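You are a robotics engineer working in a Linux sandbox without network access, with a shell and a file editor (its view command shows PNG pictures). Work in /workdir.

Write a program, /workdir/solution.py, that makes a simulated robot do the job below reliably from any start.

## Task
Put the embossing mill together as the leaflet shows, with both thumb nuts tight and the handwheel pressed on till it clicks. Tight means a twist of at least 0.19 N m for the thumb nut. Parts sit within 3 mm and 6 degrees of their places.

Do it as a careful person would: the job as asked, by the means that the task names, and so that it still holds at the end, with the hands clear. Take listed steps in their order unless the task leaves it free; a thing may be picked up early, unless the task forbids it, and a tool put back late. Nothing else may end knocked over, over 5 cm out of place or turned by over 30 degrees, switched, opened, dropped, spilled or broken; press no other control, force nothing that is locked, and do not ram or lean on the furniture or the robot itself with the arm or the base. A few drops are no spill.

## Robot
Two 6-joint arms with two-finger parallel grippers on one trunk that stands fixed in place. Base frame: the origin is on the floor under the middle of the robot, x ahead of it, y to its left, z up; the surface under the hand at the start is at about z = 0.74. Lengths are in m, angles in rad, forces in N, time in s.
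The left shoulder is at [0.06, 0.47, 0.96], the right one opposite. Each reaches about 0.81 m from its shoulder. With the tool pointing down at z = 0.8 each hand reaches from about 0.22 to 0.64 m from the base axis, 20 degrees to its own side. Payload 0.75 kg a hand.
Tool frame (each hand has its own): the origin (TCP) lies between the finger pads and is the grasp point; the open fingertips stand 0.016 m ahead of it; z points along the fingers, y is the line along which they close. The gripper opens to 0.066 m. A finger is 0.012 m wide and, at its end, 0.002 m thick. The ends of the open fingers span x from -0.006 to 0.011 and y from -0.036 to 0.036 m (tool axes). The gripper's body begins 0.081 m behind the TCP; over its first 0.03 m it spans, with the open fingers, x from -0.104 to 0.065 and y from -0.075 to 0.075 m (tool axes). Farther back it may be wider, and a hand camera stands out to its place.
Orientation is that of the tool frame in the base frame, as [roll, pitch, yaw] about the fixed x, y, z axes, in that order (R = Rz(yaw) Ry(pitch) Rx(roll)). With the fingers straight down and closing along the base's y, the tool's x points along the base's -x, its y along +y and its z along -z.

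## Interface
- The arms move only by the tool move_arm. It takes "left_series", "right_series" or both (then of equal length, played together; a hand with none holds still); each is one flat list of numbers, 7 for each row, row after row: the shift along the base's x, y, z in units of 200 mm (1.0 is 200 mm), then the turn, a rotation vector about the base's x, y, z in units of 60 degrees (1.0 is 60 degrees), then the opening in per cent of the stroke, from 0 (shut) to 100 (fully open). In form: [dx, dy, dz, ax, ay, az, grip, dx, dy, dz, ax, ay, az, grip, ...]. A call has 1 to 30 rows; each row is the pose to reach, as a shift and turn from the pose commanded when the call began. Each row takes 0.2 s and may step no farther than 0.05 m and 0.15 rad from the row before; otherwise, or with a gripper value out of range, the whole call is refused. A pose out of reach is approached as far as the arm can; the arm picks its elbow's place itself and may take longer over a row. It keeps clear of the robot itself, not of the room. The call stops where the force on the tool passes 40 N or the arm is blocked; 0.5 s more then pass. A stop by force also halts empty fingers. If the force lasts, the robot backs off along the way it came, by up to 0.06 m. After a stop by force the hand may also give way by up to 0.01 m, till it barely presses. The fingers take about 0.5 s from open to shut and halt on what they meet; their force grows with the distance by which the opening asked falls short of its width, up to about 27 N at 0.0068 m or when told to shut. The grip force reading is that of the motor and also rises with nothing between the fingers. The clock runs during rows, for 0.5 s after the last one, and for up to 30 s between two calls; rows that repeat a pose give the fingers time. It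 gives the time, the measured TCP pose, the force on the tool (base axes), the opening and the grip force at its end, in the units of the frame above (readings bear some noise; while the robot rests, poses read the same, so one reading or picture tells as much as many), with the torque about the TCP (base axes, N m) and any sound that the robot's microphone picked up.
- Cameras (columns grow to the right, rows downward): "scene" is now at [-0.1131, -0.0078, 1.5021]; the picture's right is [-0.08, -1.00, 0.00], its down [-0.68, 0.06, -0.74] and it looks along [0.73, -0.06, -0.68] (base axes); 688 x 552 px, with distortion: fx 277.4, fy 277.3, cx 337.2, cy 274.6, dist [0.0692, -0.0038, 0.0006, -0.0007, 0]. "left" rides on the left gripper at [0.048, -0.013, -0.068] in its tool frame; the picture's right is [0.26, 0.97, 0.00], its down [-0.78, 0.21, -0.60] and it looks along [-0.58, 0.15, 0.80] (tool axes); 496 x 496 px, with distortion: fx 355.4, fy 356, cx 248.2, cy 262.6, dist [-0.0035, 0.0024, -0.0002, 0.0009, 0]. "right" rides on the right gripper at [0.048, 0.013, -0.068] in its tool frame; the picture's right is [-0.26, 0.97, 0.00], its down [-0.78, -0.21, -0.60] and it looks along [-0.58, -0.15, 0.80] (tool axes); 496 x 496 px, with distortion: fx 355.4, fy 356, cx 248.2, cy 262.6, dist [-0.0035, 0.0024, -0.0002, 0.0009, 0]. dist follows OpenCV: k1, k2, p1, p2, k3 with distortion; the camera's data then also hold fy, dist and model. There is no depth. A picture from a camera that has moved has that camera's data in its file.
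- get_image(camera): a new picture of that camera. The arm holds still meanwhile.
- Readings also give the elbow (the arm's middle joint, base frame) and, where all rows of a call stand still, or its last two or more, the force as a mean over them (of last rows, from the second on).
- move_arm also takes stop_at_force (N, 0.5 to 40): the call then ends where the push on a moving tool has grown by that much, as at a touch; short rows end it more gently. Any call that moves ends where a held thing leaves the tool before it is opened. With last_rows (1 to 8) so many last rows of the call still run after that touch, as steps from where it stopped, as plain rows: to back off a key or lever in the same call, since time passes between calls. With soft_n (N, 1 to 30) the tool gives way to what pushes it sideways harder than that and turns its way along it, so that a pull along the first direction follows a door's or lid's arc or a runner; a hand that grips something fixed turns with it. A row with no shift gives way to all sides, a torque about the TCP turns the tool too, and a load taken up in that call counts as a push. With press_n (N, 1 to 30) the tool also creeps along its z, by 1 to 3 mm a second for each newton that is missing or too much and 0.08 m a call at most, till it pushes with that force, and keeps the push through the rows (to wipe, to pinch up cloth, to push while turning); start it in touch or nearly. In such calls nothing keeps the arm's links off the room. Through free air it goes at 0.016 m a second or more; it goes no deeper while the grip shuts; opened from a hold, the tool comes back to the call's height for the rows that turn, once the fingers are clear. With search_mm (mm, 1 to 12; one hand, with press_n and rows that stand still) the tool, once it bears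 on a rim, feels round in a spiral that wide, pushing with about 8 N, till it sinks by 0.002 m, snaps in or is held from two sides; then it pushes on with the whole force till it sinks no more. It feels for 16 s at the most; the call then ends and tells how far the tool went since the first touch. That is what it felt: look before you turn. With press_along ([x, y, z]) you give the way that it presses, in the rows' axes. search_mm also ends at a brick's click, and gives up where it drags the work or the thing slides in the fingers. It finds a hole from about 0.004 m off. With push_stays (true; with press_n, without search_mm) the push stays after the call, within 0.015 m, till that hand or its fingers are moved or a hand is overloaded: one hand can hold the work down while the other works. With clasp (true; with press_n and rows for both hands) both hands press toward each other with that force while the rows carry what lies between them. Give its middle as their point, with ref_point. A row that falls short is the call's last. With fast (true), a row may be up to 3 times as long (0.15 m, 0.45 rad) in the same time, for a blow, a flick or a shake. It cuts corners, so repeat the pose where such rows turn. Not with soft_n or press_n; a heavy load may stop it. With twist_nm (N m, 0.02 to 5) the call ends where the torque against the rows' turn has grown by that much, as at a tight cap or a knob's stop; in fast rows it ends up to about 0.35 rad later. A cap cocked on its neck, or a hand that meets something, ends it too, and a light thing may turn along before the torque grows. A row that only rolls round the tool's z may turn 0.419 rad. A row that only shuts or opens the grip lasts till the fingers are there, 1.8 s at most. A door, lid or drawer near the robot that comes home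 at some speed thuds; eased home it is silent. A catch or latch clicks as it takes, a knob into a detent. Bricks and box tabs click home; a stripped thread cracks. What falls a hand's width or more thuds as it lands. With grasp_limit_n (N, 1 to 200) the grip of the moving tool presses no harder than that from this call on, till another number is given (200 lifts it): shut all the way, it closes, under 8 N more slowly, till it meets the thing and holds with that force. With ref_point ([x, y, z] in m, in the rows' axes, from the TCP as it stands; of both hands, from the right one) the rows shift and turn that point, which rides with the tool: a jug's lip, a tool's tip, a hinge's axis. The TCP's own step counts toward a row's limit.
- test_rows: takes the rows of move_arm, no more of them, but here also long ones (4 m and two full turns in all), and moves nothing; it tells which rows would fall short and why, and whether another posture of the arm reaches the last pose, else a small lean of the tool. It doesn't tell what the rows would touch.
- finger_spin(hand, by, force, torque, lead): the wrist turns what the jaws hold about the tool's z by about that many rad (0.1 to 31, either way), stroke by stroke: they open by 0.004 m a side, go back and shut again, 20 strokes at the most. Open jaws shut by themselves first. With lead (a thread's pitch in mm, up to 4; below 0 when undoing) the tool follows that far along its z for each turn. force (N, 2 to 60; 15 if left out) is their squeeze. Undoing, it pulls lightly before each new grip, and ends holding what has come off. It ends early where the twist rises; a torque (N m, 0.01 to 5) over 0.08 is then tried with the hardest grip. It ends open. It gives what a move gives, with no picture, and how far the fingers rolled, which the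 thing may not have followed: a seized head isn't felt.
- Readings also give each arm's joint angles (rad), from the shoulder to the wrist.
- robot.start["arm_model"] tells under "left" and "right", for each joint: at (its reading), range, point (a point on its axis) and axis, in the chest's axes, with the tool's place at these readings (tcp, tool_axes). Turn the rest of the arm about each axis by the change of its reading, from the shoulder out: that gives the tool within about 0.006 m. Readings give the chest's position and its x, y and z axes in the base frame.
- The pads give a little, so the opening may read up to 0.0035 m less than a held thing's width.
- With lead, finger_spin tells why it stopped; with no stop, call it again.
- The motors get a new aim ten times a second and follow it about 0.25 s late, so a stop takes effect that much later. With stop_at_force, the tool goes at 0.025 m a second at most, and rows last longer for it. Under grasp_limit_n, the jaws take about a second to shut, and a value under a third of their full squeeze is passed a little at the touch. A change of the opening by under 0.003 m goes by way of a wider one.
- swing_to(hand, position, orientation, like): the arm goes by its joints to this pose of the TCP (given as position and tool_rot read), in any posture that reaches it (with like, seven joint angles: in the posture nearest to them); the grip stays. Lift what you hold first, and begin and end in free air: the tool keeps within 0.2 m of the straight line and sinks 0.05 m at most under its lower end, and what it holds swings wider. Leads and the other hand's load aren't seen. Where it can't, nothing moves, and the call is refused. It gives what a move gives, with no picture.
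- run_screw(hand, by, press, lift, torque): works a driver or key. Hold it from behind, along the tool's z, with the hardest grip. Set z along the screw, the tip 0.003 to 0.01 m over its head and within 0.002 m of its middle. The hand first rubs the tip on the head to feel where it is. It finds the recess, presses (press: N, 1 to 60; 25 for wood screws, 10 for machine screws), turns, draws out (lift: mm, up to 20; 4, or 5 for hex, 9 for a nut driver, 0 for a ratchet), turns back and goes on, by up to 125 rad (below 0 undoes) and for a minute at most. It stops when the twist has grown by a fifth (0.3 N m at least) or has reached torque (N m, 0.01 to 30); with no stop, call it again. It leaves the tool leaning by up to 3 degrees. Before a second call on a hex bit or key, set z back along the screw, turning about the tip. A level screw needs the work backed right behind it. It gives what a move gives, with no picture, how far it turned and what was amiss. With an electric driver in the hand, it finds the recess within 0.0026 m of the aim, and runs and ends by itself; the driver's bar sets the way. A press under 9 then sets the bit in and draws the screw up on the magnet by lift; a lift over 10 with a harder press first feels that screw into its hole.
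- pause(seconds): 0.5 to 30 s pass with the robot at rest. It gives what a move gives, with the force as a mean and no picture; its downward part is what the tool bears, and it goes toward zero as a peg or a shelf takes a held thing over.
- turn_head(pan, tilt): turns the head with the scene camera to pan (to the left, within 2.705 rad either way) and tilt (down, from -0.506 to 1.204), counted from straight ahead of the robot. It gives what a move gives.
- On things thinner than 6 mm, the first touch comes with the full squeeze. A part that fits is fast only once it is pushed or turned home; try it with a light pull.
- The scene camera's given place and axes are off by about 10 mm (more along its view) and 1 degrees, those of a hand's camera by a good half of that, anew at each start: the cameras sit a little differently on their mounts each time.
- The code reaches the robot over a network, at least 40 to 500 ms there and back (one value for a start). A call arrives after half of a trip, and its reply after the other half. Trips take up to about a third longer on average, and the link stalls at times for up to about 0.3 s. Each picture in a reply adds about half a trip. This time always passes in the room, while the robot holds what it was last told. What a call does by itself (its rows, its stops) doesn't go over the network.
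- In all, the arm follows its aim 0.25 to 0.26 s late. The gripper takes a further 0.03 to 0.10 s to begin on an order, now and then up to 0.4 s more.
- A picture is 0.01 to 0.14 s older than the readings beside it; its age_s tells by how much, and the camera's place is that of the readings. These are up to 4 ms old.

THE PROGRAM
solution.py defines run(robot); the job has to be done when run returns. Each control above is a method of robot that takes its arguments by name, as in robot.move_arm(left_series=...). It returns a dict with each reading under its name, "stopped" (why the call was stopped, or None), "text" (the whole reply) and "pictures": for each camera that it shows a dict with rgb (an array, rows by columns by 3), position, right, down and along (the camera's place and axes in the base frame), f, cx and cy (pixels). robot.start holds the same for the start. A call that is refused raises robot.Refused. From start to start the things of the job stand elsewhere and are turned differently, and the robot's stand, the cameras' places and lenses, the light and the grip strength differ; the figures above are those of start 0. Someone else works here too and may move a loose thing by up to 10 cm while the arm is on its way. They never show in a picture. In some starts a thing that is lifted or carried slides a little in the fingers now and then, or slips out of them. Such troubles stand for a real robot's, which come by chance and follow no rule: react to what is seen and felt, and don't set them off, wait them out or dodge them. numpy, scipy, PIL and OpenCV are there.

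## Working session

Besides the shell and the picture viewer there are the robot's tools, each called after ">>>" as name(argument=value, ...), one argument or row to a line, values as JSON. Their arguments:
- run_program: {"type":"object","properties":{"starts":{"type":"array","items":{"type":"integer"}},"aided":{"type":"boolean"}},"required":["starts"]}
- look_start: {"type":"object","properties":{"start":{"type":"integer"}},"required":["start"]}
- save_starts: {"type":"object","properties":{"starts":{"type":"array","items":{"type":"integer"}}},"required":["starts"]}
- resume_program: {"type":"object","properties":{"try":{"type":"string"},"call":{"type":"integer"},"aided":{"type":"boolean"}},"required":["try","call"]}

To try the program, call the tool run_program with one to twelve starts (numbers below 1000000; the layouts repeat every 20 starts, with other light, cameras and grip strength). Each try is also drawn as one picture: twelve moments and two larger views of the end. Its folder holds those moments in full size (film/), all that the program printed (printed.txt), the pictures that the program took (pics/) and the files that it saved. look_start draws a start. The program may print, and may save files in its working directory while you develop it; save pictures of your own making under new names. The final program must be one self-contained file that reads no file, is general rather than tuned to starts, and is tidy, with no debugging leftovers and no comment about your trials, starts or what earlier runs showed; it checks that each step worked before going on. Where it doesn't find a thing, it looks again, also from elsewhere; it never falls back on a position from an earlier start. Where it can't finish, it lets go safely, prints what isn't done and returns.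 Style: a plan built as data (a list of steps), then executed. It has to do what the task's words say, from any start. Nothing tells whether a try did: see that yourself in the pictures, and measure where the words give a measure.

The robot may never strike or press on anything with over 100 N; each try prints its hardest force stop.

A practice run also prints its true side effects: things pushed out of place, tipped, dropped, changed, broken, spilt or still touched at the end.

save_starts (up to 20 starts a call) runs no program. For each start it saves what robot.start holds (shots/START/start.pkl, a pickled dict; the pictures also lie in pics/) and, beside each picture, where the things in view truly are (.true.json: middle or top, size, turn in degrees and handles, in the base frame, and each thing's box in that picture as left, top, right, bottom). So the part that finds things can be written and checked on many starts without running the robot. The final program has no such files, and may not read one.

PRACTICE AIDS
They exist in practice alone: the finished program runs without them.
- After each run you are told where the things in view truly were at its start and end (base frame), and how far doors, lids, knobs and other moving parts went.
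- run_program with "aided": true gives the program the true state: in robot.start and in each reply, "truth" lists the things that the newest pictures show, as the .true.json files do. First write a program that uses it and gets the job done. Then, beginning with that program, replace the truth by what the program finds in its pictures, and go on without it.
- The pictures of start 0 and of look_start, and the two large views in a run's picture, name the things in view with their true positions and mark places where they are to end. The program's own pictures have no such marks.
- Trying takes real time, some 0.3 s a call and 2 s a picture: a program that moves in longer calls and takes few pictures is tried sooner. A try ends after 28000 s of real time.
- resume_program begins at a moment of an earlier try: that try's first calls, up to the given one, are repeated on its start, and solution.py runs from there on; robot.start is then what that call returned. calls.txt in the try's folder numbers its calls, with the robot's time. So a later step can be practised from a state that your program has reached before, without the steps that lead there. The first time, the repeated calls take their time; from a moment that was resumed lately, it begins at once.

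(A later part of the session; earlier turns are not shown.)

```bash
cd /workdir; cat src/a_geometry.py src/b_solids.py src/c_models.py
```

```text
"""Puts the embossing mill together with two arms and their hand cameras.

All lengths are in mm, poses are 4x4 matrices.  Parts are found by fitting small
solid models to the edges in the pictures; every move near a part is steered by
such a fit.
"""
from collections import Counter
from dataclasses import dataclass, field, replace
from functools import cache
from itertools import combinations

import cv2
import numpy as np
from scipy.optimize import least_squares
from scipy.spatial.transform import Rotation

# ---------------------------------------------------------------- geometry

EX, EY, EZ = np.eye(3)


def unit(v):
    v = np.asarray(v, float)
    return v / (np.linalg.norm(v, axis=-1, keepdims=True) + 1e-12)


def rotation(vector):
    return Rotation.from_rotvec(vector).as_matrix()


def rotvec(matrix):
    return Rotation.from_matrix(matrix[:3, :3]).as_rotvec()


def pose(position=(0, 0, 0), axes=np.eye(3)):
    T = np.eye(4)
    T[:3, :3], T[:3, 3] = axes, position
    return T


def shift(x=0.0, y=0.0, z=0.0):
    return pose((x, y, z))


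def turn(axis, degrees):
    return pose(axes=rotation(np.radians(degrees) * np.asarray(axis, float)))


def inv(T):
    return pose(-T[:3, :3].T @ T[:3, 3], T[:3, :3].T)


def apply(T, points):
    return np.asarray(points, float) @ T[:3, :3].T + T[:3, 3]


def nudged(T, twist):
    """T shifted by twist[:3] and turned about its own origin by twist[3:]."""
    return pose(T[:3, 3] + twist[:3], rotation(twist[3:]) @ T[:3, :3])


def difference(A, B):
    """The twist that takes B to A."""
    return np.r_[A[:3, 3] - B[:3, 3], rotvec(A[:3, :3] @ B[:3, :3].T)]


def angle(a, b):
    return float(np.degrees(np.arccos(np.clip(unit(a) @ unit(b), -1, 1))))


def heading(T):
    return float(np.degrees(np.arctan2(T[1, 0], T[0, 0])))


def wrapped(degrees, period=360.0):
    return (degrees + period / 2) % period - period / 2


def spread(mm, degrees, axes=np.eye(3)):
    """Covariance of a twist, from standard deviations along and about the given axes."""
    sd = np.r_[np.broadcast_to(mm, 3), np.radians(np.broadcast_to(degrees, 3))]
    B = np.kron(np.eye(2), axes[:3, :3]) * sd
    return B @ B.T


def carried(cov, origin, point):
    """Covariance of a twist about origin, as a twist about another point."""
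    A = np.eye(6)
    A[:3, 3:] = np.cross(np.eye(3), np.asarray(point) - origin).T
    return A @ cov @ A.T


# ---------------------------------------------------------------- solid models

class Shape:
    """A union of convex solids, with points along its edges."""

    SIDES = 18

    def __init__(self, spacing=1.5):
        self.spacing = spacing
        self.solids, self.stuff, self.corners = [], [], []
        self.edges, self.cones = [], []

    def _solid(self, low, high, stuff):
        low, high = np.array(low, float), np.array(high, float)
        points = np.r_[low, high]
        faces = [low, high] + [np.array([low[i - 1], low[i], high[i], high[i - 1]]) for i in range(len(low))]
        planes = []
        for face in faces:
            middle = face.mean(0)
            normal = unit(np.cross(face - middle, np.roll(face, -1, 0) - middle).sum(0))
            normal *= np.sign(normal @ (middle - points.mean(0)))
            planes.append(np.r_[normal, (points @ normal).max()])
        self.solids.append(np.array(planes + [planes[0]] * (self.SIDES + 2 - len(planes))))
        self.stuff.append(stuff)
        self.corners.append(points)

    def line(self, a, b):
        a, b = np.array(a, float), np.array(b, float)
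        count = max(1, round(np.linalg.norm(b - a) / self.spacing - 0.3))
        along = (np.arange(count)[:, None] + 0.8) / (count + 0.6)
        self.edges.append(np.c_[a + along * (b - a), np.tile(unit(b - a), (count, 1)), np.zeros(count)])

    def circle(self, centre, axis, radius, mark=False):
        """A round edge; a mark is one that needs no crease in the solids, like the rim of a hole."""
        count = max(10, round(2 * np.pi * radius / self.spacing))
        out = self._ring(axis, count)
        self.edges.append(np.c_[np.array(centre) + radius * out, np.cross(axis, out), np.full(count, mark)])

    @staticmethod
    def _ring(axis, count):
        u = np.roll(axis, 1)
        phase = np.arange(count)[:, None] * 2 * np.pi / count
        return np.cos(phase) * u + np.sin(phase) * np.cross(axis, u)

    def loft(self, low, high, stuff, edges=True):
        self._solid(low, high, stuff)
        for i in range(len(low) if edges else 0):
            self.line(low[i - 1], low[i])
            self.line(high[i - 1], high[i])
            self.line(low[i], high[i])

    def box(self, x, y, z, stuff, top=None, edges=True):
        """A box over the given spans; top gives other x and y spans for its upper face."""
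        def face(x, y, z):
            return [(x[0], y[0], z), (x[1], y[0], z), (x[1], y[1], z), (x[0], y[1], z)]
        self.loft(face(x, y, z[0]), face(*(top or (x, y)), z[1]), stuff, edges)

    def lathe(self, origin, axis, profile, stuff):
        """A turned body; the profile lists (place along the axis, radius)."""
        ring = self._ring(axis, self.SIDES)
        for (s0, r0), (s1, r1) in zip(profile, profile[1:]):
            if s0 != s1:
                a, b = origin + s0 * axis, origin + s1 * axis
                self._solid(a + r0 * ring, b + r1 * ring, stuff)
                self.cones.append((a, b, r0, r1))
        for s, r in profile:
            self.circle(origin + s * axis, axis, r)

    def done(self):
        self.planes = np.array(self.solids, np.float32)
        self.stuff = np.array(self.stuff)
        self.middles = np.array([(c.min(0) + c.max(0)) / 2 for c in self.corners])
        self.radii = np.array([np.linalg.norm(c - m, axis=1).max() for c, m in zip(self.corners, self.middles)])
        self.edges = np.concatenate(self.edges or [np.zeros((0, 7))])
        return self

    def carrying(self, bodies):
        """This shape with other (shape, pose) pairs on it, which hide its edges and add none."""
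        s = Shape()
        s.edges, s.cones = [self.edges], self.cones
        for shape, T in [(self, np.eye(4))] + bodies:
            for corners, stuff in zip(shape.corners, shape.stuff):
                s._solid(*np.split(apply(T, corners), 2), stuff)
        return s.done()

    def outline(self, eye):
        """Edge points, their tangents and marks, with the outlines of round solids seen from eye."""
        found = [self.edges]
        for a, b, r0, r1 in self.cones:
            length, axis = np.linalg.norm(b - a), unit(b - a)
            height = (eye - a) @ axis
            across = eye - a - height * axis
            cos = np.clip((r0 + (r1 - r0) * height / length) / (np.linalg.norm(across) + 1e-9), -1, 1)
            count = max(1, round(length / self.spacing - 0.3))
            along = (np.arange(count)[:, None] + 0.8) / (count + 0.6)
            for side in (-1, 1):
                out = cos * unit(across) + side * np.sqrt(1 - cos * cos) * np.cross(axis, unit(across))
                start, end = a + r0 * out, b + r1 * out
                found.append(np.c_[start + along * (end - start), np.tile(unit(end - start), (count, 1)),
                                   np.zeros(count)])
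        found = np.concatenate(found)
        return found[:, :3], found[:, 3:6], found[:, 6] > 0

    def cast(self, eye, rays):
        """For unit rays from eye: distance, stuff and surface normal of the first hit."""
        distance, stuff, normal = np.full(len(rays), np.inf), np.zeros(len(rays), int), np.zeros((len(rays), 3))
        to = self.middles - eye
        ray, solid = np.nonzero((to * to).sum(1) - (rays @ to.T) ** 2 < self.radii ** 2)
        planes = self.planes[solid]
        rate = np.einsum('npk,nk->np', planes[..., :3], rays[ray].astype(np.float32)) + 1e-12
        t = (self.planes[..., 3] - self.planes[..., :3] @ eye.astype(np.float32))[solid] / rate
        entering = np.where(rate < 0, t, -np.inf)
        enter = entering.max(1, initial=-np.inf)
        hit = np.nonzero((enter > 0) & (enter < np.where(rate > 0, t, np.inf).min(1, initial=np.inf)))[0]
        hit = hit[np.argsort(-enter[hit])]
        distance[ray[hit]], stuff[ray[hit]] = enter[hit], self.stuff[solid[hit]]
        normal[ray[hit]] = planes[hit, entering[hit].argmax(1), :3]
        return distance, stuff, normal

    def depth(self, points):
        """How far points lie inside the shape; outside it is negative."""
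        return (self.planes[..., 3, None] - self.planes[..., :3] @ points.T.astype(np.float32)).min(1).max(0)


def cast(bodies, eye, rays):
    """The first hits among (shape, pose) pairs."""
    distance, stuff, normal = np.full(len(rays), np.inf), np.zeros(len(rays), int), np.zeros((len(rays), 3))
    for shape, T in bodies:
        d, s, n = shape.cast(apply(inv(T), eye), rays @ T[:3, :3])
        nearer = d < distance
        distance[nearer], stuff[nearer], normal[nearer] = d[nearer], s[nearer], n[nearer] @ T[:3, :3].T
    return distance, stuff, normal


# ---------------------------------------------------------------- the mill and the hand

GREEN, STEEL, BRONZE, BLACK, BRASS, WHITE, RED, FINGER, GUARD = range(1, 10)
SIGNS = (-1, 1)
TABLE = 740.0           # height of the work surface
HOUSING, POST, POST_TOP, STUD_TOP = 55.0, 22.0, 96.0, 116.0     # x of the housings, y of studs and dowels
PILLAR = (17.0, 50.0)


def frame_shape():
    """The frame: x runs along the rollers to the handwheel's side, the studs stand at +y."""
    s = Shape(2.5)
    s.box((-74.3, 74.3), (-85.1, 85.1), (2.8, 13.9), GREEN)
    for sx in SIGNS:
        x = sx * HOUSING
        xs = (x - 6.95, x + 6.95)
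        s.box(xs, (-32, 32), (13.9, 35), GREEN)
        for sy in SIGNS:
            s.box(xs, (sy * 5.4, sy * 32), (35, 45), GREEN)
            s.box(xs, (sy * 10.4, sy * 32), (45, 93), GREEN)
            s.box(xs, (sy * 10.4, sy * 32), (93, POST_TOP), GREEN, top=(xs, (sy * 12.3, sy * 32)))
            pillar = np.array([sx * PILLAR[0], sy * PILLAR[1], 0])
            s.lathe(pillar, EZ, [(13.9, 8.1), (48, 8.1)], GREEN)
            s.lathe(pillar, EZ, [(48, 2.9), (52, 2.9), (54, 1.6)], STEEL)
        s.lathe(np.array([x, -POST, 0]), EZ, [(POST_TOP, 2.9), (102.5, 2.9), (105, 1.6)], STEEL)
        s.lathe(np.array([x, POST, 0]), EZ, [(POST_TOP, 2.9), (115, 2.9), (STUD_TOP, 2.2)], STEEL)
    return s.done()


def slider_shape(height, stuff):
    """The four flanges with which a bearing or a block rides on its housing."""
    s = Shape()
    for sx in SIGNS:
        for sy in SIGNS:
            xs, ys = (sx * 7.35, sx * 10.25), (sy * 7.6, sy * 14.95)
            s.box(xs, ys, (3, height), stuff)
            s.box((sx * 9, sx * 10.25), ys, (0, 3), stuff, top=(xs, ys))
    return s


def bearing_shape():
    s, xs = slider_shape(27, BRONZE), (-7.35, 7.35)
    s.box(xs, (-9.95, 9.95), (0, 22), BRONZE)
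    for sy in SIGNS:
        s.box(xs, (sy * 5.3, sy * 9.95), (22, 25), BRONZE)
        s.box(xs, (sy * 5.3, sy * 9.95), (25, 27), BRONZE, top=(xs, (sy * 7, sy * 9.95)))
    return s.done()


def block_shape():
    s, xs = slider_shape(23.2, BLACK), (-7.35, 7.35)
    s.box(xs, (-9.95, 9.95), (5.3, 23.2), BLACK)
    for sy in SIGNS:
        s.box(xs, (sy * 5.3, sy * 9.95), (1, 5.3), BLACK)
    return s.done()


def plate_shape(x, y, corner, holes, radius, stuff):
    s = Shape()
    rim = [(x, y - corner), (x - corner, y), (corner - x, y), (-x, y - corner)]
    rim += [(-a, -b) for a, b in rim]
    s.loft([(a, b, 0) for a, b in rim], [(a, b, 8) for a, b in rim], stuff)
    for a, b in holes:
        for z in (0, 8):
            s.circle((a, b, z), EZ, radius, mark=True)
    return s.done()


def nut_shape():
    s = Shape(1.2)
    s.lathe(np.zeros(3), EZ, [(0, 7), (4, 7), (4, 12.1), (15, 12.1)], BRASS)
    for z in (0, 15):
        s.circle((0, 0, z), EZ, 3.2, mark=True)
    return s.done()


def roller_shape(stuff, long_end):
    s = Shape(1.5)
    s.lathe(np.zeros(3), EX, [(-42.5, 15.93), (42.5, 15.93)], stuff)
    collar, short = [(42.5, 7), (46, 7), (47, 6), (47, 5)], [(63.4, 5), (64, 4.4)]
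    s.lathe(np.zeros(3), -EX, collar + short, STEEL)
    s.lathe(np.zeros(3), EX, collar + ([(68, 5), (68, 4), (81.2, 4), (84, 2.5)] if long_end else short), STEEL)
    return s.done()


def wheel_shape():
    """The handwheel: its hub's face is at x = 0."""
    s = Shape()
    s.lathe(np.zeros(3), EX, [(0, 9.55), (5.2, 9.55), (5.2, 25.85), (21.4, 25.85)], RED)
    s.circle((0, 0, 0), EX, 4.1, mark=True)
    return s.done()


@cache
def finger_shape(width, margin=0.0):
    """Both fingers at an opening, in the tool frame; with a margin they only serve to mask the view."""
    s = Shape(1.5)
    for side in SIGNS:
        def section(z, x0, x1, y0, y1):
            ys = side * (width / 2 + y0 - margin), side * (width / 2 + y1 + margin)
            return np.array([(x0 - margin, ys[0], z), (x1 + margin, ys[0], z),
                             (x1 + margin, ys[1], z), (x0 - margin, ys[1], z)])
        tip, waist = section(16 + margin, -1.6, 8.4, 0.15, 1.85), section(-35, -19.5, 18.7, 4.95, 23.75)
        knuckle, root = section(-45, -23, 26, 5.5, 26), section(-81, -23, 20, 8, 27)
        s.loft(tip, waist, GUARD if margin else FINGER, edges=False)
        s.loft(waist, knuckle, GUARD, edges=False)
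        s.loft(knuckle, root, GUARD, edges=False)
        for i in range(4):
            s.line(tip[i - 1], tip[i])
            s.line(tip[i], tip[i] + 0.85 * (waist[i] - tip[i]))
    return s.done()


@cache
def hand_shape(width):
    """The whole hand, for keeping it clear of things."""
    s, fingers = Shape(4.0), finger_shape(width)
    for corners in fingers.corners:
        s.loft(corners[:4], corners[4:], GUARD)
    s.box((-26, 26), (-75, 75), (-112, -81), GUARD)
    s.box((-60, 30), (-40, 40), (-200, -108), GUARD)
    s.box((-104, -56), (-23, 23), (-140, -86), GUARD)
    s.box((26, 65), (-25, 25), (-90, -65), GUARD)
    return s.done()


@dataclass(eq=False)
class Kind:
    """A kind of part.  Its origin is at the middle of its foot, or on its axis."""
    name: str
    shape: Shape
    stuff: int
    twins: list                 # turns that leave the part looking and working the same
    rests: list                 # the ways in which it can lie on a level surface
    grips: list = ()            # (tool pose in the part's frame, opening when shut on it, cost)
    axis: np.ndarray = None     # the axis of a round part
    holes: np.ndarray = None    # the line from one hole of a plate to the other
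    flip: np.ndarray = None     # a turn that leaves the part looking much the same, though it is not

    def __post_init__(self):
        self.corners = np.concatenate(self.shape.corners)
        self.body = [c for c, stuff in zip(self.shape.corners, self.shape.stuff) if stuff == self.stuff]
        body = np.concatenate(self.body)
        self.middle = (body.min(0) + body.max(0)) / 2

    def foot(self, T):
        return apply(T, self.corners)[:, 2].min()

    def nearest(self, T, wanted):
        """Of the poses that mean the same as T, the one that is turned most like wanted."""
        best = max((T @ twin for twin in self.twins), key=lambda U: np.trace(U[:3, :3].T @ wanted[:3, :3]))
        if self.axis is not None:
            best = best @ turn(self.axis, np.degrees(rotvec(inv(best) @ wanted) @ self.axis))
        return best


def grip(point, closing, lean=0.0, depth=0.0):
    """The tool coming from above, with a point of the part between the fingertips, depth behind their ends."""
    down = pose(axes=np.array([np.cross(closing, -EZ), closing, -EZ]).T)
    return shift(*point) @ down @ turn(EY, lean) @ shift(-3.4, 0, depth - 16)


def about(point, axis, degrees):
    return shift(*point) @ turn(axis, degrees) @ shift(*-np.array(point))


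SAME = np.eye(4)
HALF_TURN = [SAME, turn(EZ, 180)]
SPINS = range(0, 360, 10)
ON_ANY_FACE = [SAME, turn(EX, 90), turn(EY, 90), turn(EX, 180)]
LEANS = (0, -10, 10, -20, 20, -30, 30)


def slider_grips(z):
    return [(grip((0, y, z), EX, lean), 20.2, abs(lean) / 10 + (y > 0)) for y in (-11.3, 11.3) for lean in LEANS]


def roller_grips():
    return [(grip((x, 0, 0), side * EY, lean, 4), 30.8, abs(lean) / 15 + abs(x) / 3)
            for x in (0, -8, 8) for side in SIGNS for lean in (0, -10, 10, -15, 15, -30, 30)]


FRAME = Kind('mill frame', frame_shape(), GREEN, [SAME], [SAME])
RUBBER_ROLLER = Kind('rubber roller', roller_shape(BLACK, False), BLACK,
                     [turn(EX, a) @ half for a in SPINS for half in HALF_TURN], [SAME], roller_grips(), axis=EX)
BRASS_ROLLER = Kind('brass roller', roller_shape(BRASS, True), BRASS,
                    [turn(EX, a) for a in SPINS], [SAME], roller_grips(), axis=EX, flip=turn(EZ, 180))
BEARING = Kind('bronze bearing', bearing_shape(), BRONZE, HALF_TURN, ON_ANY_FACE, slider_grips(18),
               flip=about((0, 0, 13.5), EX, 180))
BLOCK = Kind('pressure block', block_shape(), BLACK, HALF_TURN, ON_ANY_FACE, slider_grips(16),
             flip=about((0, 0, 11.6), EX, 180))
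BAR = Kind('clamp bar', plate_shape(7.9, 32, 2, [(0, -POST), (0, POST)], 3.25, STEEL), STEEL, HALF_TURN, [SAME],
           [(grip((0, 0, 2.5), EX, lean), 15.5, abs(lean) / 10) for lean in LEANS], holes=2 * POST * EY)
NUT = Kind('thumb nut', nut_shape(), BRASS, [turn(EZ, a) for a in SPINS], [SAME],
           [(grip((0, 3.4, 5), EX, lean), 23.5, abs(lean) / 10) for lean in (0, -10, 10, -20, 20, -30, 30, -40, 40)],
           axis=EZ, flip=about((0, 0, 9.5), EX, 180))
FEED_TABLE = Kind('feed table', plate_shape(29, 28, 1.6, [(-PILLAR[0], 0), (PILLAR[0], 0)], 3.1, WHITE), WHITE,
                  HALF_TURN, [SAME], [(grip((0, y, 2.5), EX, lean), 57.7, abs(lean) / 10 + abs(y) / 10)
                                      for y in (0, -7, 7, -14, 14) for lean in LEANS], holes=2 * PILLAR[0] * EX)
WHEEL = Kind('handwheel', wheel_shape(), RED, [turn(EX, a) for a in SPINS], [SAME, turn(EY, 90), turn(EY, -90)],
             [(grip((13.3, 0, 0), -EY, lean, 7), 50.3, abs(lean) / 15) for lean in LEANS],
             axis=EX, flip=about((13.3, 0, 0), EZ, 180))
```

```bash
cd /workdir; cat src/d_fitting.py src/e_finding.py
```

```text
# ---------------------------------------------------------------- fitting models to pictures

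@dataclass
class Fit:
    pose: np.ndarray
    cov: np.ndarray
    score: float        # share of the expected edges that the picture shows
    evidence: float     # edges shown, less those missed; it tells poses apart that show different edges


class Picture:
    """One picture, with its camera's pose and the solids that ride in front of the camera."""

    BINS = 8

    def __init__(self, data, camera=None, fingers=(), white=None):
        self.rgb = np.asarray(data['rgb'])
        self.size = np.array(self.rgb.shape[1::-1])
        self.focal = np.array([data['f'], data.get('fy', data['f'])])
        self.centre = np.array([data['cx'], data['cy']])
        self.dist = np.array(data.get('dist', np.zeros(5)), float)
        self.camera = self.reported(data) if camera is None else camera
        self.fingers, self.white = list(fingers), white
        self.smooth = cv2.GaussianBlur(self.rgb.astype(np.float32), (0, 0), 0.9)
        mixed = self.smooth @ np.array([[0.4, 1.5, 0], [0.4, -1.5, 1.2], [0.2, 0, -1.2]], np.float32)
        self.dx, self.dy = (cv2.Sobel(mixed, -1, a, 1 - a, scale=0.125) for a in (1, 0))
        self.level = 1.2 + 0.022 * cv2.GaussianBlur(mixed[..., 0], (0, 0), 3)
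        self._maps = {}

    @staticmethod
    def reported(data):
        axes = np.array([data['right'], data['down'], data['along']]).T
        return pose(np.array(data['position']) * 1000, Rotation.from_matrix(axes).as_matrix())

    @property
    def eye(self):
        return self.camera[:3, 3]

    def project(self, points):
        c = apply(inv(self.camera), points)
        x, y = np.moveaxis(np.clip(c[..., :2] / np.maximum(c[..., 2:], 1e-3), -3, 3), -1, 0)
        k1, k2, p1, p2, k3 = self.dist
        r = x * x + y * y
        radial = 1 + np.minimum(r, 4) * (k1 + np.minimum(r, 4) * (k2 + r * k3))
        return self.centre + self.focal * np.stack([x * radial + 2 * p1 * x * y + p2 * (r + 2 * x * x),
                                                    y * radial + 2 * p2 * x * y + p1 * (r + 2 * y * y)], -1)

    def rays(self, pixels):
        flat = ((np.array(pixels, float).reshape(-1, 1, 2) - self.centre) / self.focal)
        flat = cv2.undistortPoints(flat, np.eye(3), self.dist)[:, 0]
        return unit(np.c_[flat, np.ones(len(flat))] @ self.camera[:3, :3].T)

    def on_plane(self, pixels, z):
        rays = self.rays(pixels)
        return self.eye + rays * (z - self.eye[2]) / np.minimum(rays[:, 2:], -1e-3)

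    def inside(self, pixels, margin=3):
        return ((pixels > margin) & (pixels < self.size - 1 - margin)).all(-1)

    @staticmethod
    def sample(image, pixels):
        pixels = np.asarray(pixels, np.float32)
        return cv2.remap(image, pixels[..., 0], pixels[..., 1], cv2.INTER_LINEAR, borderMode=cv2.BORDER_REPLICATE)

    def edge_maps(self, blur):
        """For each edge direction, how near each pixel is to such an edge."""
        if blur not in self._maps:
            xx, xy, yy = ((a * b).sum(-1) for a, b in ((self.dx, self.dx), (self.dx, self.dy), (self.dy, self.dy)))
            disc = cv2.getStructuringElement(cv2.MORPH_ELLIPSE, (2 * (blur // 2) + 1,) * 2)
            maps = []
            for phase in np.arange(self.BINS) * np.pi / self.BINS:
                c, s = np.cos(phase), np.sin(phase)
                across = c * c * xx + 2 * c * s * xy + s * s * yy
                strength = np.maximum(across - 3 * (xx + yy - across), 0).astype(np.float32)
                near = cv2.GaussianBlur(cv2.dilate(strength / (strength + self.level ** 2), disc), (0, 0), blur / 2)
                near -= 0.5 * cv2.blur(near, (4 * blur + 5,) * 2)
                near[[0, -1], :] = near[:, [0, -1]] = 0.15
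                maps.append(near)
            self._maps[blur] = np.array(maps)
        return self._maps[blur]


class Edges:
    """The edge points of a shape that a picture should show."""

    def __init__(self, picture, shape, T, others=(), limit=700):
        self.picture = picture
        points, tangents, marks = shape.outline(apply(inv(T), picture.eye))
        world = apply(T, points)
        pixels = picture.project(world)
        along = picture.project(world + 0.1 * tangents @ T[:3, :3].T) - pixels
        distance = np.linalg.norm(world - picture.eye, axis=1)
        density = np.linalg.norm(along, axis=1) * 10 * distance / picture.focal[0]
        keep = np.nonzero(picture.inside(pixels) & (density > 0.25) & (distance > 20))[0]
        keep = keep[np.linspace(0, len(keep) - 1, min(len(keep), 3 * limit)).astype(int)]
        self.points, self.tangents, self.weight = points[:0], tangents[:0], np.zeros(0)
        if len(keep) == 0:
            return
        bodies = [(shape, T)] + list(others) + picture.fingers
        keep = keep[cast(bodies, picture.eye, picture.rays(pixels[keep]))[0] > distance[keep] - 1.0]
        if len(keep) == 0:
            return
        normals = unit(along[keep] @ [[0, 1], [-1, 0]])
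        (d0, s0, n0), (d1, s1, n1) = (cast(bodies, picture.eye, picture.rays(pixels[keep] + k * normals))
                                      for k in (-1.6, 1.6))
        step = np.abs(np.minimum(d0, 1e4) - np.minimum(d1, 1e4))
        weight = np.select([marks[keep] | (s0 != s1), (n0 * n1).sum(1) < 0.8, step > 6], [1.0, 0.6, 0.3], 0.0)
        weight *= (np.minimum(d0, d1) > distance[keep] - 15) & (s0 != GUARD) & (s1 != GUARD)
        self.index = keep[weight > 0]
        self.points, self.tangents = points[self.index], tangents[self.index]
        self.weight = (weight * np.minimum(density[keep], 1))[weight > 0]
        self.sides = np.c_[s0, s1][weight > 0]

    def linearise(self, T):
        """Pixels, normals in the picture, and how the pixels move with a twist of T."""
        project, arm = self.picture.project, self.points @ T[:3, :3].T
        world = arm + T[:3, 3]
        pixels = project(world)
        rate = np.stack([project(world + 0.05 * e) - pixels for e in np.eye(3)], -1) * 20
        normals = unit(np.einsum('nij,nj->ni', rate, self.tangents @ T[:3, :3].T) @ [[0, 1], [-1, 0]])
        return pixels, normals, np.concatenate([rate, np.cross(arm[:, None], rate)], -1)

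    def match(self, pixels, normals, reach):
        """The offset of the likeliest edge along each normal, and how clear that edge is."""
        picture = self.picture
        offsets = np.arange(-np.ceil(2 * reach + 1), np.ceil(2 * reach + 1) + 0.1, 0.5)
        line = pixels[:, None] + offsets[:, None] * normals[:, None]
        tangents = (normals @ [[0, -1], [1, 0]])[:, None]
        dx, dy = (sum(picture.sample(d, line + k * tangents) for k in (-1.5, 0, 1.5)) / 3
                  for d in (picture.dx, picture.dy))
        nx, ny = normals[:, 0, None, None], normals[:, 1, None, None]
        across, along = ((dx * nx + dy * ny) ** 2).sum(-1), ((dy * nx - dx * ny) ** 2).sum(-1)
        strength = np.maximum(across - 2 * along, 0)
        clear = strength / (strength + picture.sample(picture.level, pixels[:, None]) ** 2)
        peak = np.zeros_like(clear)
        peak[:, 1:-1] = (across[:, 1:-1] >= across[:, :-2]) & (across[:, 1:-1] > across[:, 2:])
        best = (peak * clear * strength ** 0.15 * np.exp(-0.5 * (offsets / reach) ** 2)).argmax(1)
        best, rows = np.clip(best, 1, len(offsets) - 2), np.arange(len(best))
        a, b, c = (np.sqrt(across[rows, best + k]) for k in (-1, 0, 1))
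        between = np.clip(0.5 * (a - c) / np.minimum(a - 2 * b + c, -1e-6), -1, 1)
        return offsets[best] + 0.5 * between, (clear * peak)[rows, best]

    def refine(self, T, prior, information, reaches):
        """Robust least squares of the pose against the picture's edges and the prior."""
        for reach in reaches:
            pixels, normals, rate = self.linearise(T)
            offset, clear = self.match(pixels, normals, reach)
            J = np.einsum('ni,nik->nk', normals, rate)
            step = np.zeros(6)
            for _ in range(3):
                agree = 1 / (1 + ((offset - J @ step) / (0.6 * reach)) ** 2) ** 2
                w = self.weight * clear * agree * 0.35
                H = information + J.T @ (J * w[:, None])
                step = np.linalg.solve(H, J.T @ (w * offset) + information @ difference(prior, T))
            T = nudged(T, step)
        shown = clear * np.exp(-0.5 * ((offset - J @ step) / 0.9) ** 2)
        return Fit(T, np.linalg.inv(H), float(shown @ self.weight / (self.weight.sum() + 8)),
                   float((shown - 0.3) @ self.weight))

    def search(self, T, cov, keep=5):
        """Likely poses within the prior's spread, by a random search over blurred edge maps."""
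        rng = np.random.default_rng(0)
        pixels, normals, rate = self.linearise(T)
        root = np.linalg.cholesky(cov)
        some = rng.choice(len(pixels), min(len(pixels), 220), replace=False, p=self.weight / self.weight.sum())
        pixels, normals, weight = pixels[some], normals[some], self.weight[some] / self.weight[some].sum()
        rate = (rate[some] @ root).reshape(-1, 6)
        bins = np.round(np.arctan2(normals[:, 1], normals[:, 0]) * Picture.BINS / np.pi).astype(int) % Picture.BINS
        metric = rate.T @ rate / len(some)

        def rate_all(guesses, blur):
            at = (guesses @ rate.T).astype(np.float32).reshape(len(guesses), -1, 2) + (pixels + 0.5).astype(np.float32)
            at = np.clip(at.astype(np.int32), 0, self.picture.size - 1)
            return self.picture.edge_maps(blur)[bins, at[..., 1], at[..., 0]] @ weight - 0.004 * (guesses ** 2).sum(1)

        def best_apart(guesses, scores, count, gap):
            chosen = []
            while len(chosen) < count and np.isfinite(scores.max()):
                chosen.append(guesses[scores.argmax()])
                away = guesses - chosen[-1]
                scores = np.where(((away @ metric) * away).sum(1) < gap ** 2, -np.inf, scores)
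            return np.array(chosen)

        guesses = rng.normal(size=(int(np.clip(12 * np.trace(metric), 300, 6000)), 6)) * 1.2
        guesses = best_apart(guesses, rate_all(guesses, 8), 4 * keep, 7)
        for blur, stride, count in ((8, 4.0, 3 * keep), (4, 2.5, 3 * keep), (4, 1.6, 2 * keep), (2, 1.2, keep)):
            steps = rng.normal(size=(len(guesses), 90, 6)) @ np.linalg.cholesky(
                np.linalg.inv(metric / stride ** 2 + 2 * np.eye(6))).T
            guesses = np.r_[guesses, (guesses[:, None] + steps).reshape(-1, 6)]
            guesses = best_apart(guesses, rate_all(guesses, blur), count, blur + 1)
        return [nudged(T, root @ g) for g in guesses]


def fit(picture, shape, prior, cov, others=(), keep=5):
    """The pose of a shape in a picture, given a prior pose and its covariance."""
    edges = Edges(picture, shape, prior, others)
    if len(edges.points) < 15:
        return Fit(prior, cov, 0.0, -np.inf)
    information = np.linalg.inv(cov)

    def merit(found):
        off = difference(found.pose, prior)
        return found.score - 0.003 * off @ information @ off

    fits = []
    for start in [prior] + edges.search(prior, cov, keep):
        fits.append(edges.refine(start, prior, information, (3, 2, 1.5, 1.2)))
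    results = []
    for found in sorted(fits, key=merit)[-2:]:
        for reaches in ((2.5, 1.8, 1.3), (1.3, 1.0, 1.0)):
            edges = Edges(picture, shape, found.pose, others)
            found = (edges.refine(found.pose, prior, information, reaches) if len(edges.points) >= 15
                     else Fit(prior, cov, 0.0, -np.inf))
        results.append(found)
    return max(results, key=merit)


# ---------------------------------------------------------------- finding things by colour

def silhouette(picture, solids, T):
    mask = np.zeros(picture.size[::-1], np.uint8)
    for corners in solids:
        pixels = picture.project(apply(T, corners))
        cv2.fillConvexPoly(mask, cv2.convexHull(np.round(pixels).astype(np.int32)), 1)
    return mask


def materials(picture):
    """The likely stuff at each pixel, and its brightness against the table's."""
    level = np.log((picture.smooth + 6) / (picture.white + 6))
    warm, yellow, light = level[..., 0] - level[..., 1], level[..., 1] - level[..., 2], level[..., 1]
    around = cv2.morphologyEx(light.astype(np.float32), cv2.MORPH_CLOSE, np.ones((61, 61)))
    dark = (light < -0.8) | (light < np.minimum(around - 0.4, -0.4))
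    stuff = np.select([(warm < -0.09) & (np.abs(yellow) < 0.15) & (light < -0.2),
                       (warm > 0.42) & (yellow < 0.55 * warm),
                       (warm > 0.29) & (yellow > 0.38) & (warm > 0.48 * yellow),
                       (yellow > 0.44) & (warm > 0.1),
                       (np.abs(warm) < 0.15) & (np.abs(yellow) < 0.2) & dark,
                       (np.abs(warm) < 0.1) & (np.abs(yellow) < 0.14)],
                      [GREEN, RED, BRONZE, BRASS, BLACK, WHITE], 0)
    for shape, T in picture.fingers:
        stuff[cv2.dilate(silhouette(picture, shape.corners, T), np.ones((5, 5))) > 0] = GUARD
    return stuff, light


def on_bench(point):
    return 190 < point[0] < 790 and abs(point[1]) < 560


def blob_guesses(picture, kind, stuff):
    """For each patch of the kind's colour, the lying poses whose outlines cover it best."""
    mask = np.isin(stuff, (BRONZE, BRASS) if kind.stuff in (BRONZE, BRASS) else kind.stuff)
    mask = cv2.morphologyEx(mask.astype(np.uint8), cv2.MORPH_CLOSE, np.ones((3, 3)))
    mask = cv2.morphologyEx(mask, cv2.MORPH_OPEN, np.ones((3, 3)))
    count, labels, stats, centres = cv2.connectedComponentsWithStats(mask)
    free = (stuff != GUARD).astype(np.uint8)

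    def laid(axes, pixel):
        T = pose(axes=axes)
        height = apply(T, kind.middle)[2] - kind.foot(T)
        rise = -0.25 * height if kind.stuff == GREEN else 7
        return pose(picture.on_plane(pixel, TABLE + height + rise)[0] - axes @ kind.middle, axes)

    for label in range(1, count):
        blob, centre, area = (labels == label).astype(np.uint8), centres[label], stats[label, cv2.CC_STAT_AREA]
        T = laid(np.eye(3), centre)
        if (area < 40 or not on_bench(T[:3, 3]) or (stuff[blob > 0] == kind.stuff).mean() < 0.3
                or not 0.3 < area / (silhouette(picture, kind.body, T).sum() + 1) < 2.2):
            continue
        rated = []
        for rest in kind.rests:
            tried = []
            for yaw in range(0, 360, 12):
                axes = (turn(EZ, yaw) @ rest)[:3, :3]
                if any(np.trace(kind.nearest(pose(axes=axes), U)[:3, :3].T @ U[:3, :3]) > 2.999 for U in tried):
                    continue
                tried.append(pose(axes=axes))
                drawn = cv2.moments(silhouette(picture, kind.body, laid(axes, centre)) & free, True)
                if drawn['m00']:
                    T = laid(axes, 2 * centre - np.array([drawn['m10'], drawn['m01']]) / drawn['m00'])
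                    drawn = silhouette(picture, kind.body, T) & free
                    overlap = cv2.countNonZero(drawn & blob) / cv2.countNonZero(drawn | blob)
                    rated.append((overlap + 0.03 * (rest is SAME), T))
        guesses = []
        for overlap, T in sorted(rated, key=lambda r: -r[0]):
            apart = [np.linalg.norm(rotvec(inv(kind.nearest(T, U)) @ U)) for U in guesses]
            if overlap > 0.45 and min(apart, default=1) > 0.35 and len(guesses) < 1 + len(kind.rests):
                guesses.append(T)
        yield guesses


def hole_guesses(picture, kind, stuff, light):
    """Poses of a plate, from pairs of dark spots in a grey surface that lie as far apart as its holes."""
    size = 2 * int(5.5 * picture.focal[0] / (picture.eye[2] - TABLE)) + 1
    spots = cv2.morphologyEx(light.astype(np.float32), cv2.MORPH_BLACKHAT,
                             cv2.getStructuringElement(cv2.MORPH_ELLIPSE, (size, size)))
    _, _, stats, centres = cv2.connectedComponentsWithStats((spots > 0.33).astype(np.uint8))
    grey = cv2.blur((stuff == WHITE).astype(np.float32), (size, size))
    holes = [picture.on_plane(c, TABLE + 18)[0] for c, (_, _, w, h, area) in zip(centres, stats)
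             if max(w, h) < 1.3 * size and area > 0.03 * size ** 2 and grey[int(c[1]), int(c[0])] > 0.4]
    for a, b in combinations([hole for hole in holes if on_bench(hole)], 2):
        between = picture.project(a + np.linspace(0.25, 0.75, 7)[:, None] * (b - a)).astype(int)
        if (abs(np.linalg.norm(b - a) / np.linalg.norm(kind.holes) - 1) < 0.12
                and (stuff[between[:, 1], between[:, 0]] == WHITE).mean() > 0.6):
            yaw = np.degrees(np.arctan2(*(b - a)[1::-1]) - np.arctan2(*kind.holes[1::-1]))
            yield [shift(*(a + b) / 2 - 8 * EZ) @ turn(EZ, yaw)]


def right_way_round(picture, kind, found, others):
    """The fit, or that of the flipped part if the picture speaks for it."""
    if kind.flip is None:
        return found
    rival = fit(picture, kind.shape, found.pose @ kind.flip, spread(1, 1), others, keep=2)
    return rival if rival.evidence > 1.08 * found.evidence + 1 else found


def find(picture, kind, tilt=0.8, others=()):
    """All things of a kind that lie in view; tilt is how well the camera's own tilt is known."""
    stuff, light = materials(picture)
    groups = blob_guesses(picture, kind, stuff) if kind.holes is None else hole_guesses(picture, kind, stuff, light)
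    found = []
    for guesses in groups:
        fits = []
        for T in guesses:
            middle = apply(T, kind.middle)
            slide = np.r_[(middle - picture.eye) / (middle[2] - picture.eye[2]), 0, 0, 0]
            mm, degrees = (10, 9) if kind.stuff == GREEN else (3, 6)
            cov = spread((mm + tilt, mm + tilt, 3), (tilt, tilt, degrees)) + np.outer(slide, slide) * (6 + 2 * tilt) ** 2
            fits.append(fit(picture, kind.shape, T, carried(cov, middle, T[:3, 3]), others))
        best = max(fits, key=lambda f: f.evidence * (1.15 if f.pose[2, 2] > 0.9 else 1), default=None)
        if best and best.score > 0.4 and abs(kind.foot(best.pose) - TABLE - 7) < 22 + 5 * tilt:
            found.append(right_way_round(picture, kind, best, others))
    return sorted(found, key=lambda f: -f.score)
```

```bash
cd /workdir; cat src/f_arm.py src/g_planning.py
```

```text
# ---------------------------------------------------------------- the arms

SHOULDERS = {'left': np.array([60.0, 470.0, 960.0]), 'right': np.array([60.0, -470.0, 960.0])}
UPPER_ARM, FOREARM, HAND = np.array([59.6, 0.0, 300.0]), 300.0, 199.8
LOWER = np.array([-2.9, -1.7, 0.5, -2.2, 0.3, -2.97])       # the joint ranges that are used
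UPPER = np.array([2.9, 1.18, 3.0, 2.2, 2.13, 2.97])
MOUNTS = {'left': pose((47.7, -12.4, -68.2), rotation((-0.5439, -0.4185, 1.264))),
          'right': pose((47.6, 12.7, -67.1), rotation((-0.4483, -0.5822, 1.7591)))}
DOWN = turn(EY, 180)
STROKE = 66.0
SKY = TABLE + 140       # above this height the hands travel freely


class Trouble(Exception):
    """Something did not go as meant, and has to be tried anew."""


class Lost(Trouble):
    """A part is not where it was put, so that its step has to begin again."""


def about_y(a):
    return np.array([[np.cos(a), 0, np.sin(a)], [0, 1, 0], [-np.sin(a), 0, np.cos(a)]])


def about_z(a):
    return np.array([[np.cos(a), -np.sin(a), 0], [np.sin(a), np.cos(a), 0], [0, 0, 1]])


def forward(side, q):
    upper = about_z(q[0]) @ about_y(q[1])
    fore = upper @ about_y(q[2])
    axes = fore @ about_z(q[3]) @ about_y(q[4]) @ about_z(q[5])
    return pose(SHOULDERS[side] + upper @ UPPER_ARM + FOREARM * fore[:, 2] + HAND * axes[:, 2], axes)


def inverse(side, T):
    wrist = T[:3, 3] - HAND * T[:3, 2] - SHOULDERS[side]
    upper, crook = np.linalg.norm(UPPER_ARM), np.arctan2(UPPER_ARM[0], UPPER_ARM[2])
    bend = np.arccos(np.clip((wrist @ wrist - upper ** 2 - FOREARM ** 2) / (2 * upper * FOREARM), -1, 1))
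    pan = np.arctan2(wrist[1], wrist[0])
    lift = (np.arctan2(np.hypot(*wrist[:2]), wrist[2])
            - np.arctan2(FOREARM * np.sin(bend), upper + FOREARM * np.cos(bend)))
    M = (about_z(pan) @ about_y(lift + bend)).T @ T[:3, :3]
    return np.array([pan, lift - crook, bend + crook, np.arctan2(M[1, 2], M[0, 2]),
                     np.arccos(np.clip(M[2, 2], -1, 1)), np.arctan2(M[2, 1], -M[2, 0])])


def jacobian(side, q):
    T = forward(side, q)
    return np.array([difference(forward(side, q + 1e-5 * e), T) for e in np.eye(6)]).T * 1e5


class Arm:
    """One arm.  Joint angles are as read; the true ones differ by the offsets.

    A joint comes to rest sag beyond its command, and trails it by up to its friction band.
    """

    BAND = np.array([2, 14, 4.5, 2.5, 2.5, 3]) * 1e-3

    def __init__(self, robot, side):
        self.robot, self.side = robot, side
        self.offsets, self.mount, self.white = np.zeros(6), MOUNTS[side], None
        self.sag, self.slack = np.array([0, 0.02, 0.01, 0, 0, 0]), np.zeros(6)
        self.opening = self.gripped = STROKE    # the opening asked for, and the one at which the fingers last shut
        self.held, self.hold = None, None       # the thing in the hand, and its pose in the tool frame
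        self.grip = None                        # the tool's pose on that thing, as it was planned
        self.clicks = 0                         # how often something was heard to click home
        self.read(robot.start)
        self.command, self.adrift = self.joints - self.sag, True

    def read(self, reply):
        sign = -1 if self.side == 'left' else 1
        q = np.array(reply[self.side + '_joint angles'])[[0, 1, 3, 4, 5, 6]] * [sign, 1, 1, sign, 1, sign]
        J = jacobian(self.side, q)[:3]
        miss = np.array(reply[self.side + '_position']) * 1000 - forward(self.side, q)[:3, 3]
        self.joints = q + J.T @ np.linalg.solve(J @ J.T + 1e4 * np.eye(3), miss)
        self.width = reply[self.side + '_grip_width'] * 1000
        self.reply = reply

    def at(self, q):
        return forward(self.side, q + self.offsets)

    @property
    def tool(self):
        return self.at(self.joints)

    def solve(self, T):
        return inverse(self.side, T) - self.offsets

    def strain(self, T):
        """What a pose costs: nothing in mid range, and infinitely much out of reach."""
        q = self.solve(T)
        margin = np.minimum(q - LOWER, UPPER - q)
        if margin.min() < 0 or q[2] + self.offsets[2] < LOWER[2]:
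            return np.inf
        return float((np.maximum(0, 1 - margin / [0.3, 0.2, 0.45, 1.5, 0.5, 0.4]) ** 2).sum() * 4)

    def picture(self):
        data = self.robot.get_image(camera=self.side)['pictures'][self.side]
        fingers = [(finger_shape(round(self.width, 1), 0.8), self.tool)]
        return Picture(data, self.tool @ self.mount, fingers, self.white)

    # -- moving

    def rows(self, commands):
        start = forward(self.side, self.command)
        twists = [difference(forward(self.side, q), start) for q in commands]
        return [float(v) for t in twists for v in (*t[:3] / 200, *t[3:] / np.radians(60), 100 * self.opening / STROKE)]

    def answered(self, reply, command):
        self.read(reply)
        self.command = command
        self.clicks += any(word in line for line in reply['text'].splitlines() if line.startswith('heard')
                           for word in ('snap', 'click'))
        if reply['stopped']:
            self.command, self.slack, self.adrift = self.joints - self.sag, np.zeros(6), True
            raise Trouble(f'the {self.side} arm was stopped: {reply["stopped"]}')

    def send(self, commands, **options):
        jump = difference(forward(self.side, commands[0]), forward(self.side, self.command))
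        count = 1 + int(max(np.linalg.norm(jump[:3]) / 35, np.linalg.norm(jump[3:]) / 0.11))
        commands = [self.command + (commands[0] - self.command) * i / count for i in range(1, count)] + commands
        for first in range(0, len(commands), 24):
            some = commands[first:first + 24]
            self.answered(self.robot.move_arm(**{self.side + '_series': self.rows(some)}, **options), some[-1])

    def commands(self, path, stride):
        """Commands that lead through the joint path, in steps that make up for sag and friction."""
        q, commands = self.joints, []
        for target in path:
            turned = np.abs(target - q) @ [1, 1, 1, 1, 1, 1]
            between = [self.at(q + t * (target - q)) for t in np.linspace(0, 1, 2 + int(turned / 0.3))]
            steps = np.array([difference(A, B) for A, B in zip(between[1:], between)])
            count = int(np.ceil(len(steps) * max(np.linalg.norm(steps[:, :3], axis=1).max() / stride,
                                                 np.linalg.norm(steps[:, 3:], axis=1).max() / 0.09, 1e-3)))
            for i in range(1, count + 1):
                self.slack = np.clip(self.slack + 14 * (target - q) / count, -0.9 * self.BAND, 0.9 * self.BAND)
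                commands.append(q + (target - q) * i / count - self.sag + self.slack)
            q = target
        return commands

    def follow(self, path, stride=28.0, free=True):
        """Runs through a joint path.  In free air the outcome also corrects the sag."""
        before = path[-2] if len(path) > 1 else self.joints
        commands = self.commands(path, stride)
        self.send(commands + commands[-1:] * (1 + (len(commands) > 4)))
        if free:
            moved, lead = self.joints - before, self.command - self.joints
            sliding = moved * np.sign(path[-1] - before) > 0.002 + self.BAND / 2
            self.slack = np.where(sliding, np.sign(moved) * self.BAND, np.clip(lead + self.sag, -self.BAND, self.BAND))
            self.sag = self.slack - lead

    def line(self, T, start=None):
        """The joint path of a straight move."""
        start = self.tool if start is None else start
        twist = difference(T, start)
        count = 1 + int(np.linalg.norm(twist[:3]) / 15)
        path = [self.solve(nudged(start, twist * i / count)) for i in range(1, count + 1)]
        if any(q[2] + self.offsets[2] < 0.3 or (q < LOWER - 0.2).any() or (q > UPPER + 0.07).any() for q in path):
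            raise Trouble(f'the {self.side} arm cannot reach that far')
        return path

    def move(self, T, stride=20.0, free=True):
        self.follow(self.line(T), stride, free)

    def lowest(self, T):
        points = [apply(T, np.concatenate(hand_shape(STROKE).corners))]
        if self.held:
            points.append(apply(T @ self.hold, self.held.kind.corners))
        return np.concatenate(points)[:, 2].min()

    def raised(self, T):
        """The pose lifted to travelling height, and drawn toward the shoulder if reach calls for it."""
        T = shift(z=max(0, SKY - self.lowest(T))) @ T
        inward = unit((SHOULDERS[self.side] - T[:3, 3]) * [1, 1, 0])
        for _ in range(30):
            if self.solve(T)[2] + min(self.offsets[2], 0) >= LOWER[2]:
                break
            T = shift(*5 * inward) @ T
        return T

    def travel(self, T):
        """Goes to a pose by way of the free air above the bench."""
        if self.adrift:
            self.anchor()
        self.follow([self.solve(U) for U in (self.raised(self.tool), self.raised(T), T)])

    def anchor(self):
        """Rises into free air and sets the robot's commanded pose outright, so that rows count from a known one."""
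        self.follow([self.solve(self.raised(shift(z=10) @ self.tool))], free=False)
        command = self.joints - self.sag
        T = forward(self.side, command)
        self.answered(self.robot.swing_to(hand=self.side, position=(T[:3, 3] / 1000).tolist(),
                                          orientation=Rotation.from_matrix(T[:3, :3]).as_euler('xyz').tolist()), command)
        self.slack, self.adrift = np.zeros(6), False

    def settle(self, T, tolerance=0.4, loose=EZ, tries=5):
        """Brings the tool to a near pose in small steps; along the loose direction it may be farther off."""
        weight = np.zeros((6, 6))
        weight[:3, :3], weight[3:, 3:] = np.eye(3) - 0.72 * np.outer(loose, loose), 35 * np.eye(3)
        for _ in range(tries):
            miss = weight @ difference(T, self.tool)
            if np.linalg.norm(miss) < tolerance:
                break
            if np.linalg.norm(miss) > 2.5:
                self.move(T, stride=8.0)
                continue
            J = weight @ jacobian(self.side, self.joints + self.offsets)
            step = np.linalg.solve(J.T @ J + np.diag((1800 * self.BAND) ** 2 * 10), J.T @ miss)
            self.follow([self.joints + step * (np.abs(step) > 0.0003)])

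    def push(self, vector):
        """Shifts the command, whether the tool can follow or not."""
        self.send([inverse(self.side, shift(*vector) @ forward(self.side, self.command))])

    def roll(self, angle, stride=0.4):
        """Turns the last joint alone, to that angle."""
        change = angle - self.command[5]
        count = 1 + int(abs(change) / stride)
        axis = forward(self.side, self.command)[:3, 2] / np.radians(60)
        rows = [float(v) for i in [*range(1, count + 1), count]
                for v in (0, 0, 0, *axis * change * i / count, 100 * self.opening / STROKE)]
        self.answered(self.robot.move_arm(**{self.side + '_series': rows}), np.r_[self.command[:5], angle])

    @property
    def twist(self):
        """The torque with which the tool turns things about its axis, in N m."""
        return -np.array(self.reply[self.side + '_wrist_torque']) @ self.tool[:3, 2]

    def relax(self):
        """Stops pushing: commands the place where the arm is."""
        self.slack = np.zeros(6)
        count = 2 + int(np.abs(self.joints - self.sag - self.command).max() / 0.02)
        self.send([self.command + t * (self.joints - self.sag - self.command) for t in np.linspace(0, 1, count)[1:]])

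    def open(self, width=STROKE):
        self.opening = min(width, STROKE)
        self.send([self.command])

    def shut(self, limit=200):
        self.opening = 0.0
        self.send([self.command], grasp_limit_n=limit)
        self.gripped = self.width


# ---------------------------------------------------------------- choosing grips and views

@dataclass(eq=False)
class Thing:
    kind: Kind
    pose: np.ndarray

    @property
    def body(self):
        return self.kind.shape, self.pose

    @property
    def middle(self):
        return apply(self.pose, self.kind.middle)


@dataclass
class Site:
    """Where a part is to be gripped or let go, and what the hand has to keep clear of there."""
    pose: np.ndarray
    things: list
    floor: float = TABLE
    way: np.ndarray = None      # the direction in which the hand comes and goes; by default its own
    play: float = 7.0           # how far the fingers stand off the part on each side
    upright: bool = False       # the tool has to stand in line with the part


@dataclass
class Choice:
    arm: Arm
    grip: np.ndarray
    width: float
    tools: list                 # the tool's pose at each site
    cost: float


def gap(shape, T, things):
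    """Roughly the least distance between a shape and the things, up to 10 mm."""
    least, points = 10.0, apply(T, shape.edges[:, :3])
    for thing in things:
        local = apply(inv(thing.pose), points)
        corners = thing.kind.corners
        local = local[((local > corners.min(0) - 10) & (local < corners.max(0) + 10)).all(1)]
        if len(local):
            rim = apply(inv(T) @ thing.pose, thing.kind.shape.edges[::2, :3])
            least = min(least, -thing.kind.shape.depth(local).max(), -shape.depth(rim).max())
    return least


def withdrawn(tool, site, distance):
    return shift(*distance * (-tool[:3, 2] if site.way is None else site.way)) @ tool


def crowding(tool, width, site):
    """What it costs that the open hand comes near things on its way in and out."""
    hand = hand_shape(round(min(width + 2 * site.play, STROKE)))
    least = 3 + apply(tool, np.concatenate(hand.corners))[:, 2].min() - site.floor
    least = least if least > 3.5 else -1
    for distance in (0, 12, 30, 55):
        if least > 0.5:
            least = min(least, gap(hand, withdrawn(tool, site, distance), site.things))
    return max(0.0, 8 - least) ** 2 / 10 if least > 0.5 else np.inf


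def choose(arms, kind, sites, grips=None):
    """The arm and grip that serve best at all the sites, or None."""
    options = []
    for arm in arms:
        for hold, width, cost in grips or kind.grips:
            ranked = []
            for site in sites:
                tools = [T for T in (site.pose @ twin @ hold for twin in kind.twins)
                         if T[2, 2] < (-0.995 if site.upright else -0.6)]
                costs = [arm.strain(T) + 0.5 * arm.strain(withdrawn(T, site, 25)) + 6 * (1 + T[2, 2])
                         + (abs(arm.solve(T)[5]) if site.upright else 0) for T in tools]
                ranked.append(sorted((r for r in zip(costs, tools) if r[0] < np.inf), key=lambda r: r[0]))
            if all(ranked):
                options.append((cost + sum(r[0][0] for r in ranked), cost, arm, hold, width, ranked))
    best = None
    for bound, cost, arm, hold, width, ranked in sorted(options, key=lambda option: option[0]):
        if best and bound >= best.cost:
            break
        tools = []
        for site, candidates in zip(sites, ranked):
            least, tool = np.inf, None
            for strain, T in candidates if cost < np.inf else ():
                if strain < least and (total := strain + crowding(T, width, site)) < least:
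                    least, tool = total, T
            cost += least
            tools.append(tool)
        if cost < (best.cost if best else np.inf):
            best = Choice(arm, hold, width, tools, cost)
    return best


def view(arm, point, distance, roll=0.0, lean=0.0):
    """A pose from which the hand's camera sees a point above the fingertips, rolled and leaning about as wished."""
    sight = unit(np.array([12.0, 0, 16]) - arm.mount[:3, 3])
    bearing = np.degrees(np.arctan2(*(point - SHOULDERS[arm.side])[1::-1]))
    rated = []
    for r in range(-150, 151, 15):
        for tilt in range(-10, 51, 10):
            T = turn(EZ, bearing) @ turn(EY, -tilt) @ turn(EZ, r) @ DOWN
            T[:3, 3] = point - apply(T, arm.mount[:3, 3] + distance * sight)
            if arm.lowest(T) > SKY - 5 and T[0, 3] > 240:
                rated.append((arm.strain(T) + abs(r - roll) / 30 + abs(tilt - lean) / 10, T))
    cost, T = min(rated, key=lambda r: r[0], default=(np.inf, None))
    return T if cost < np.inf else None
```

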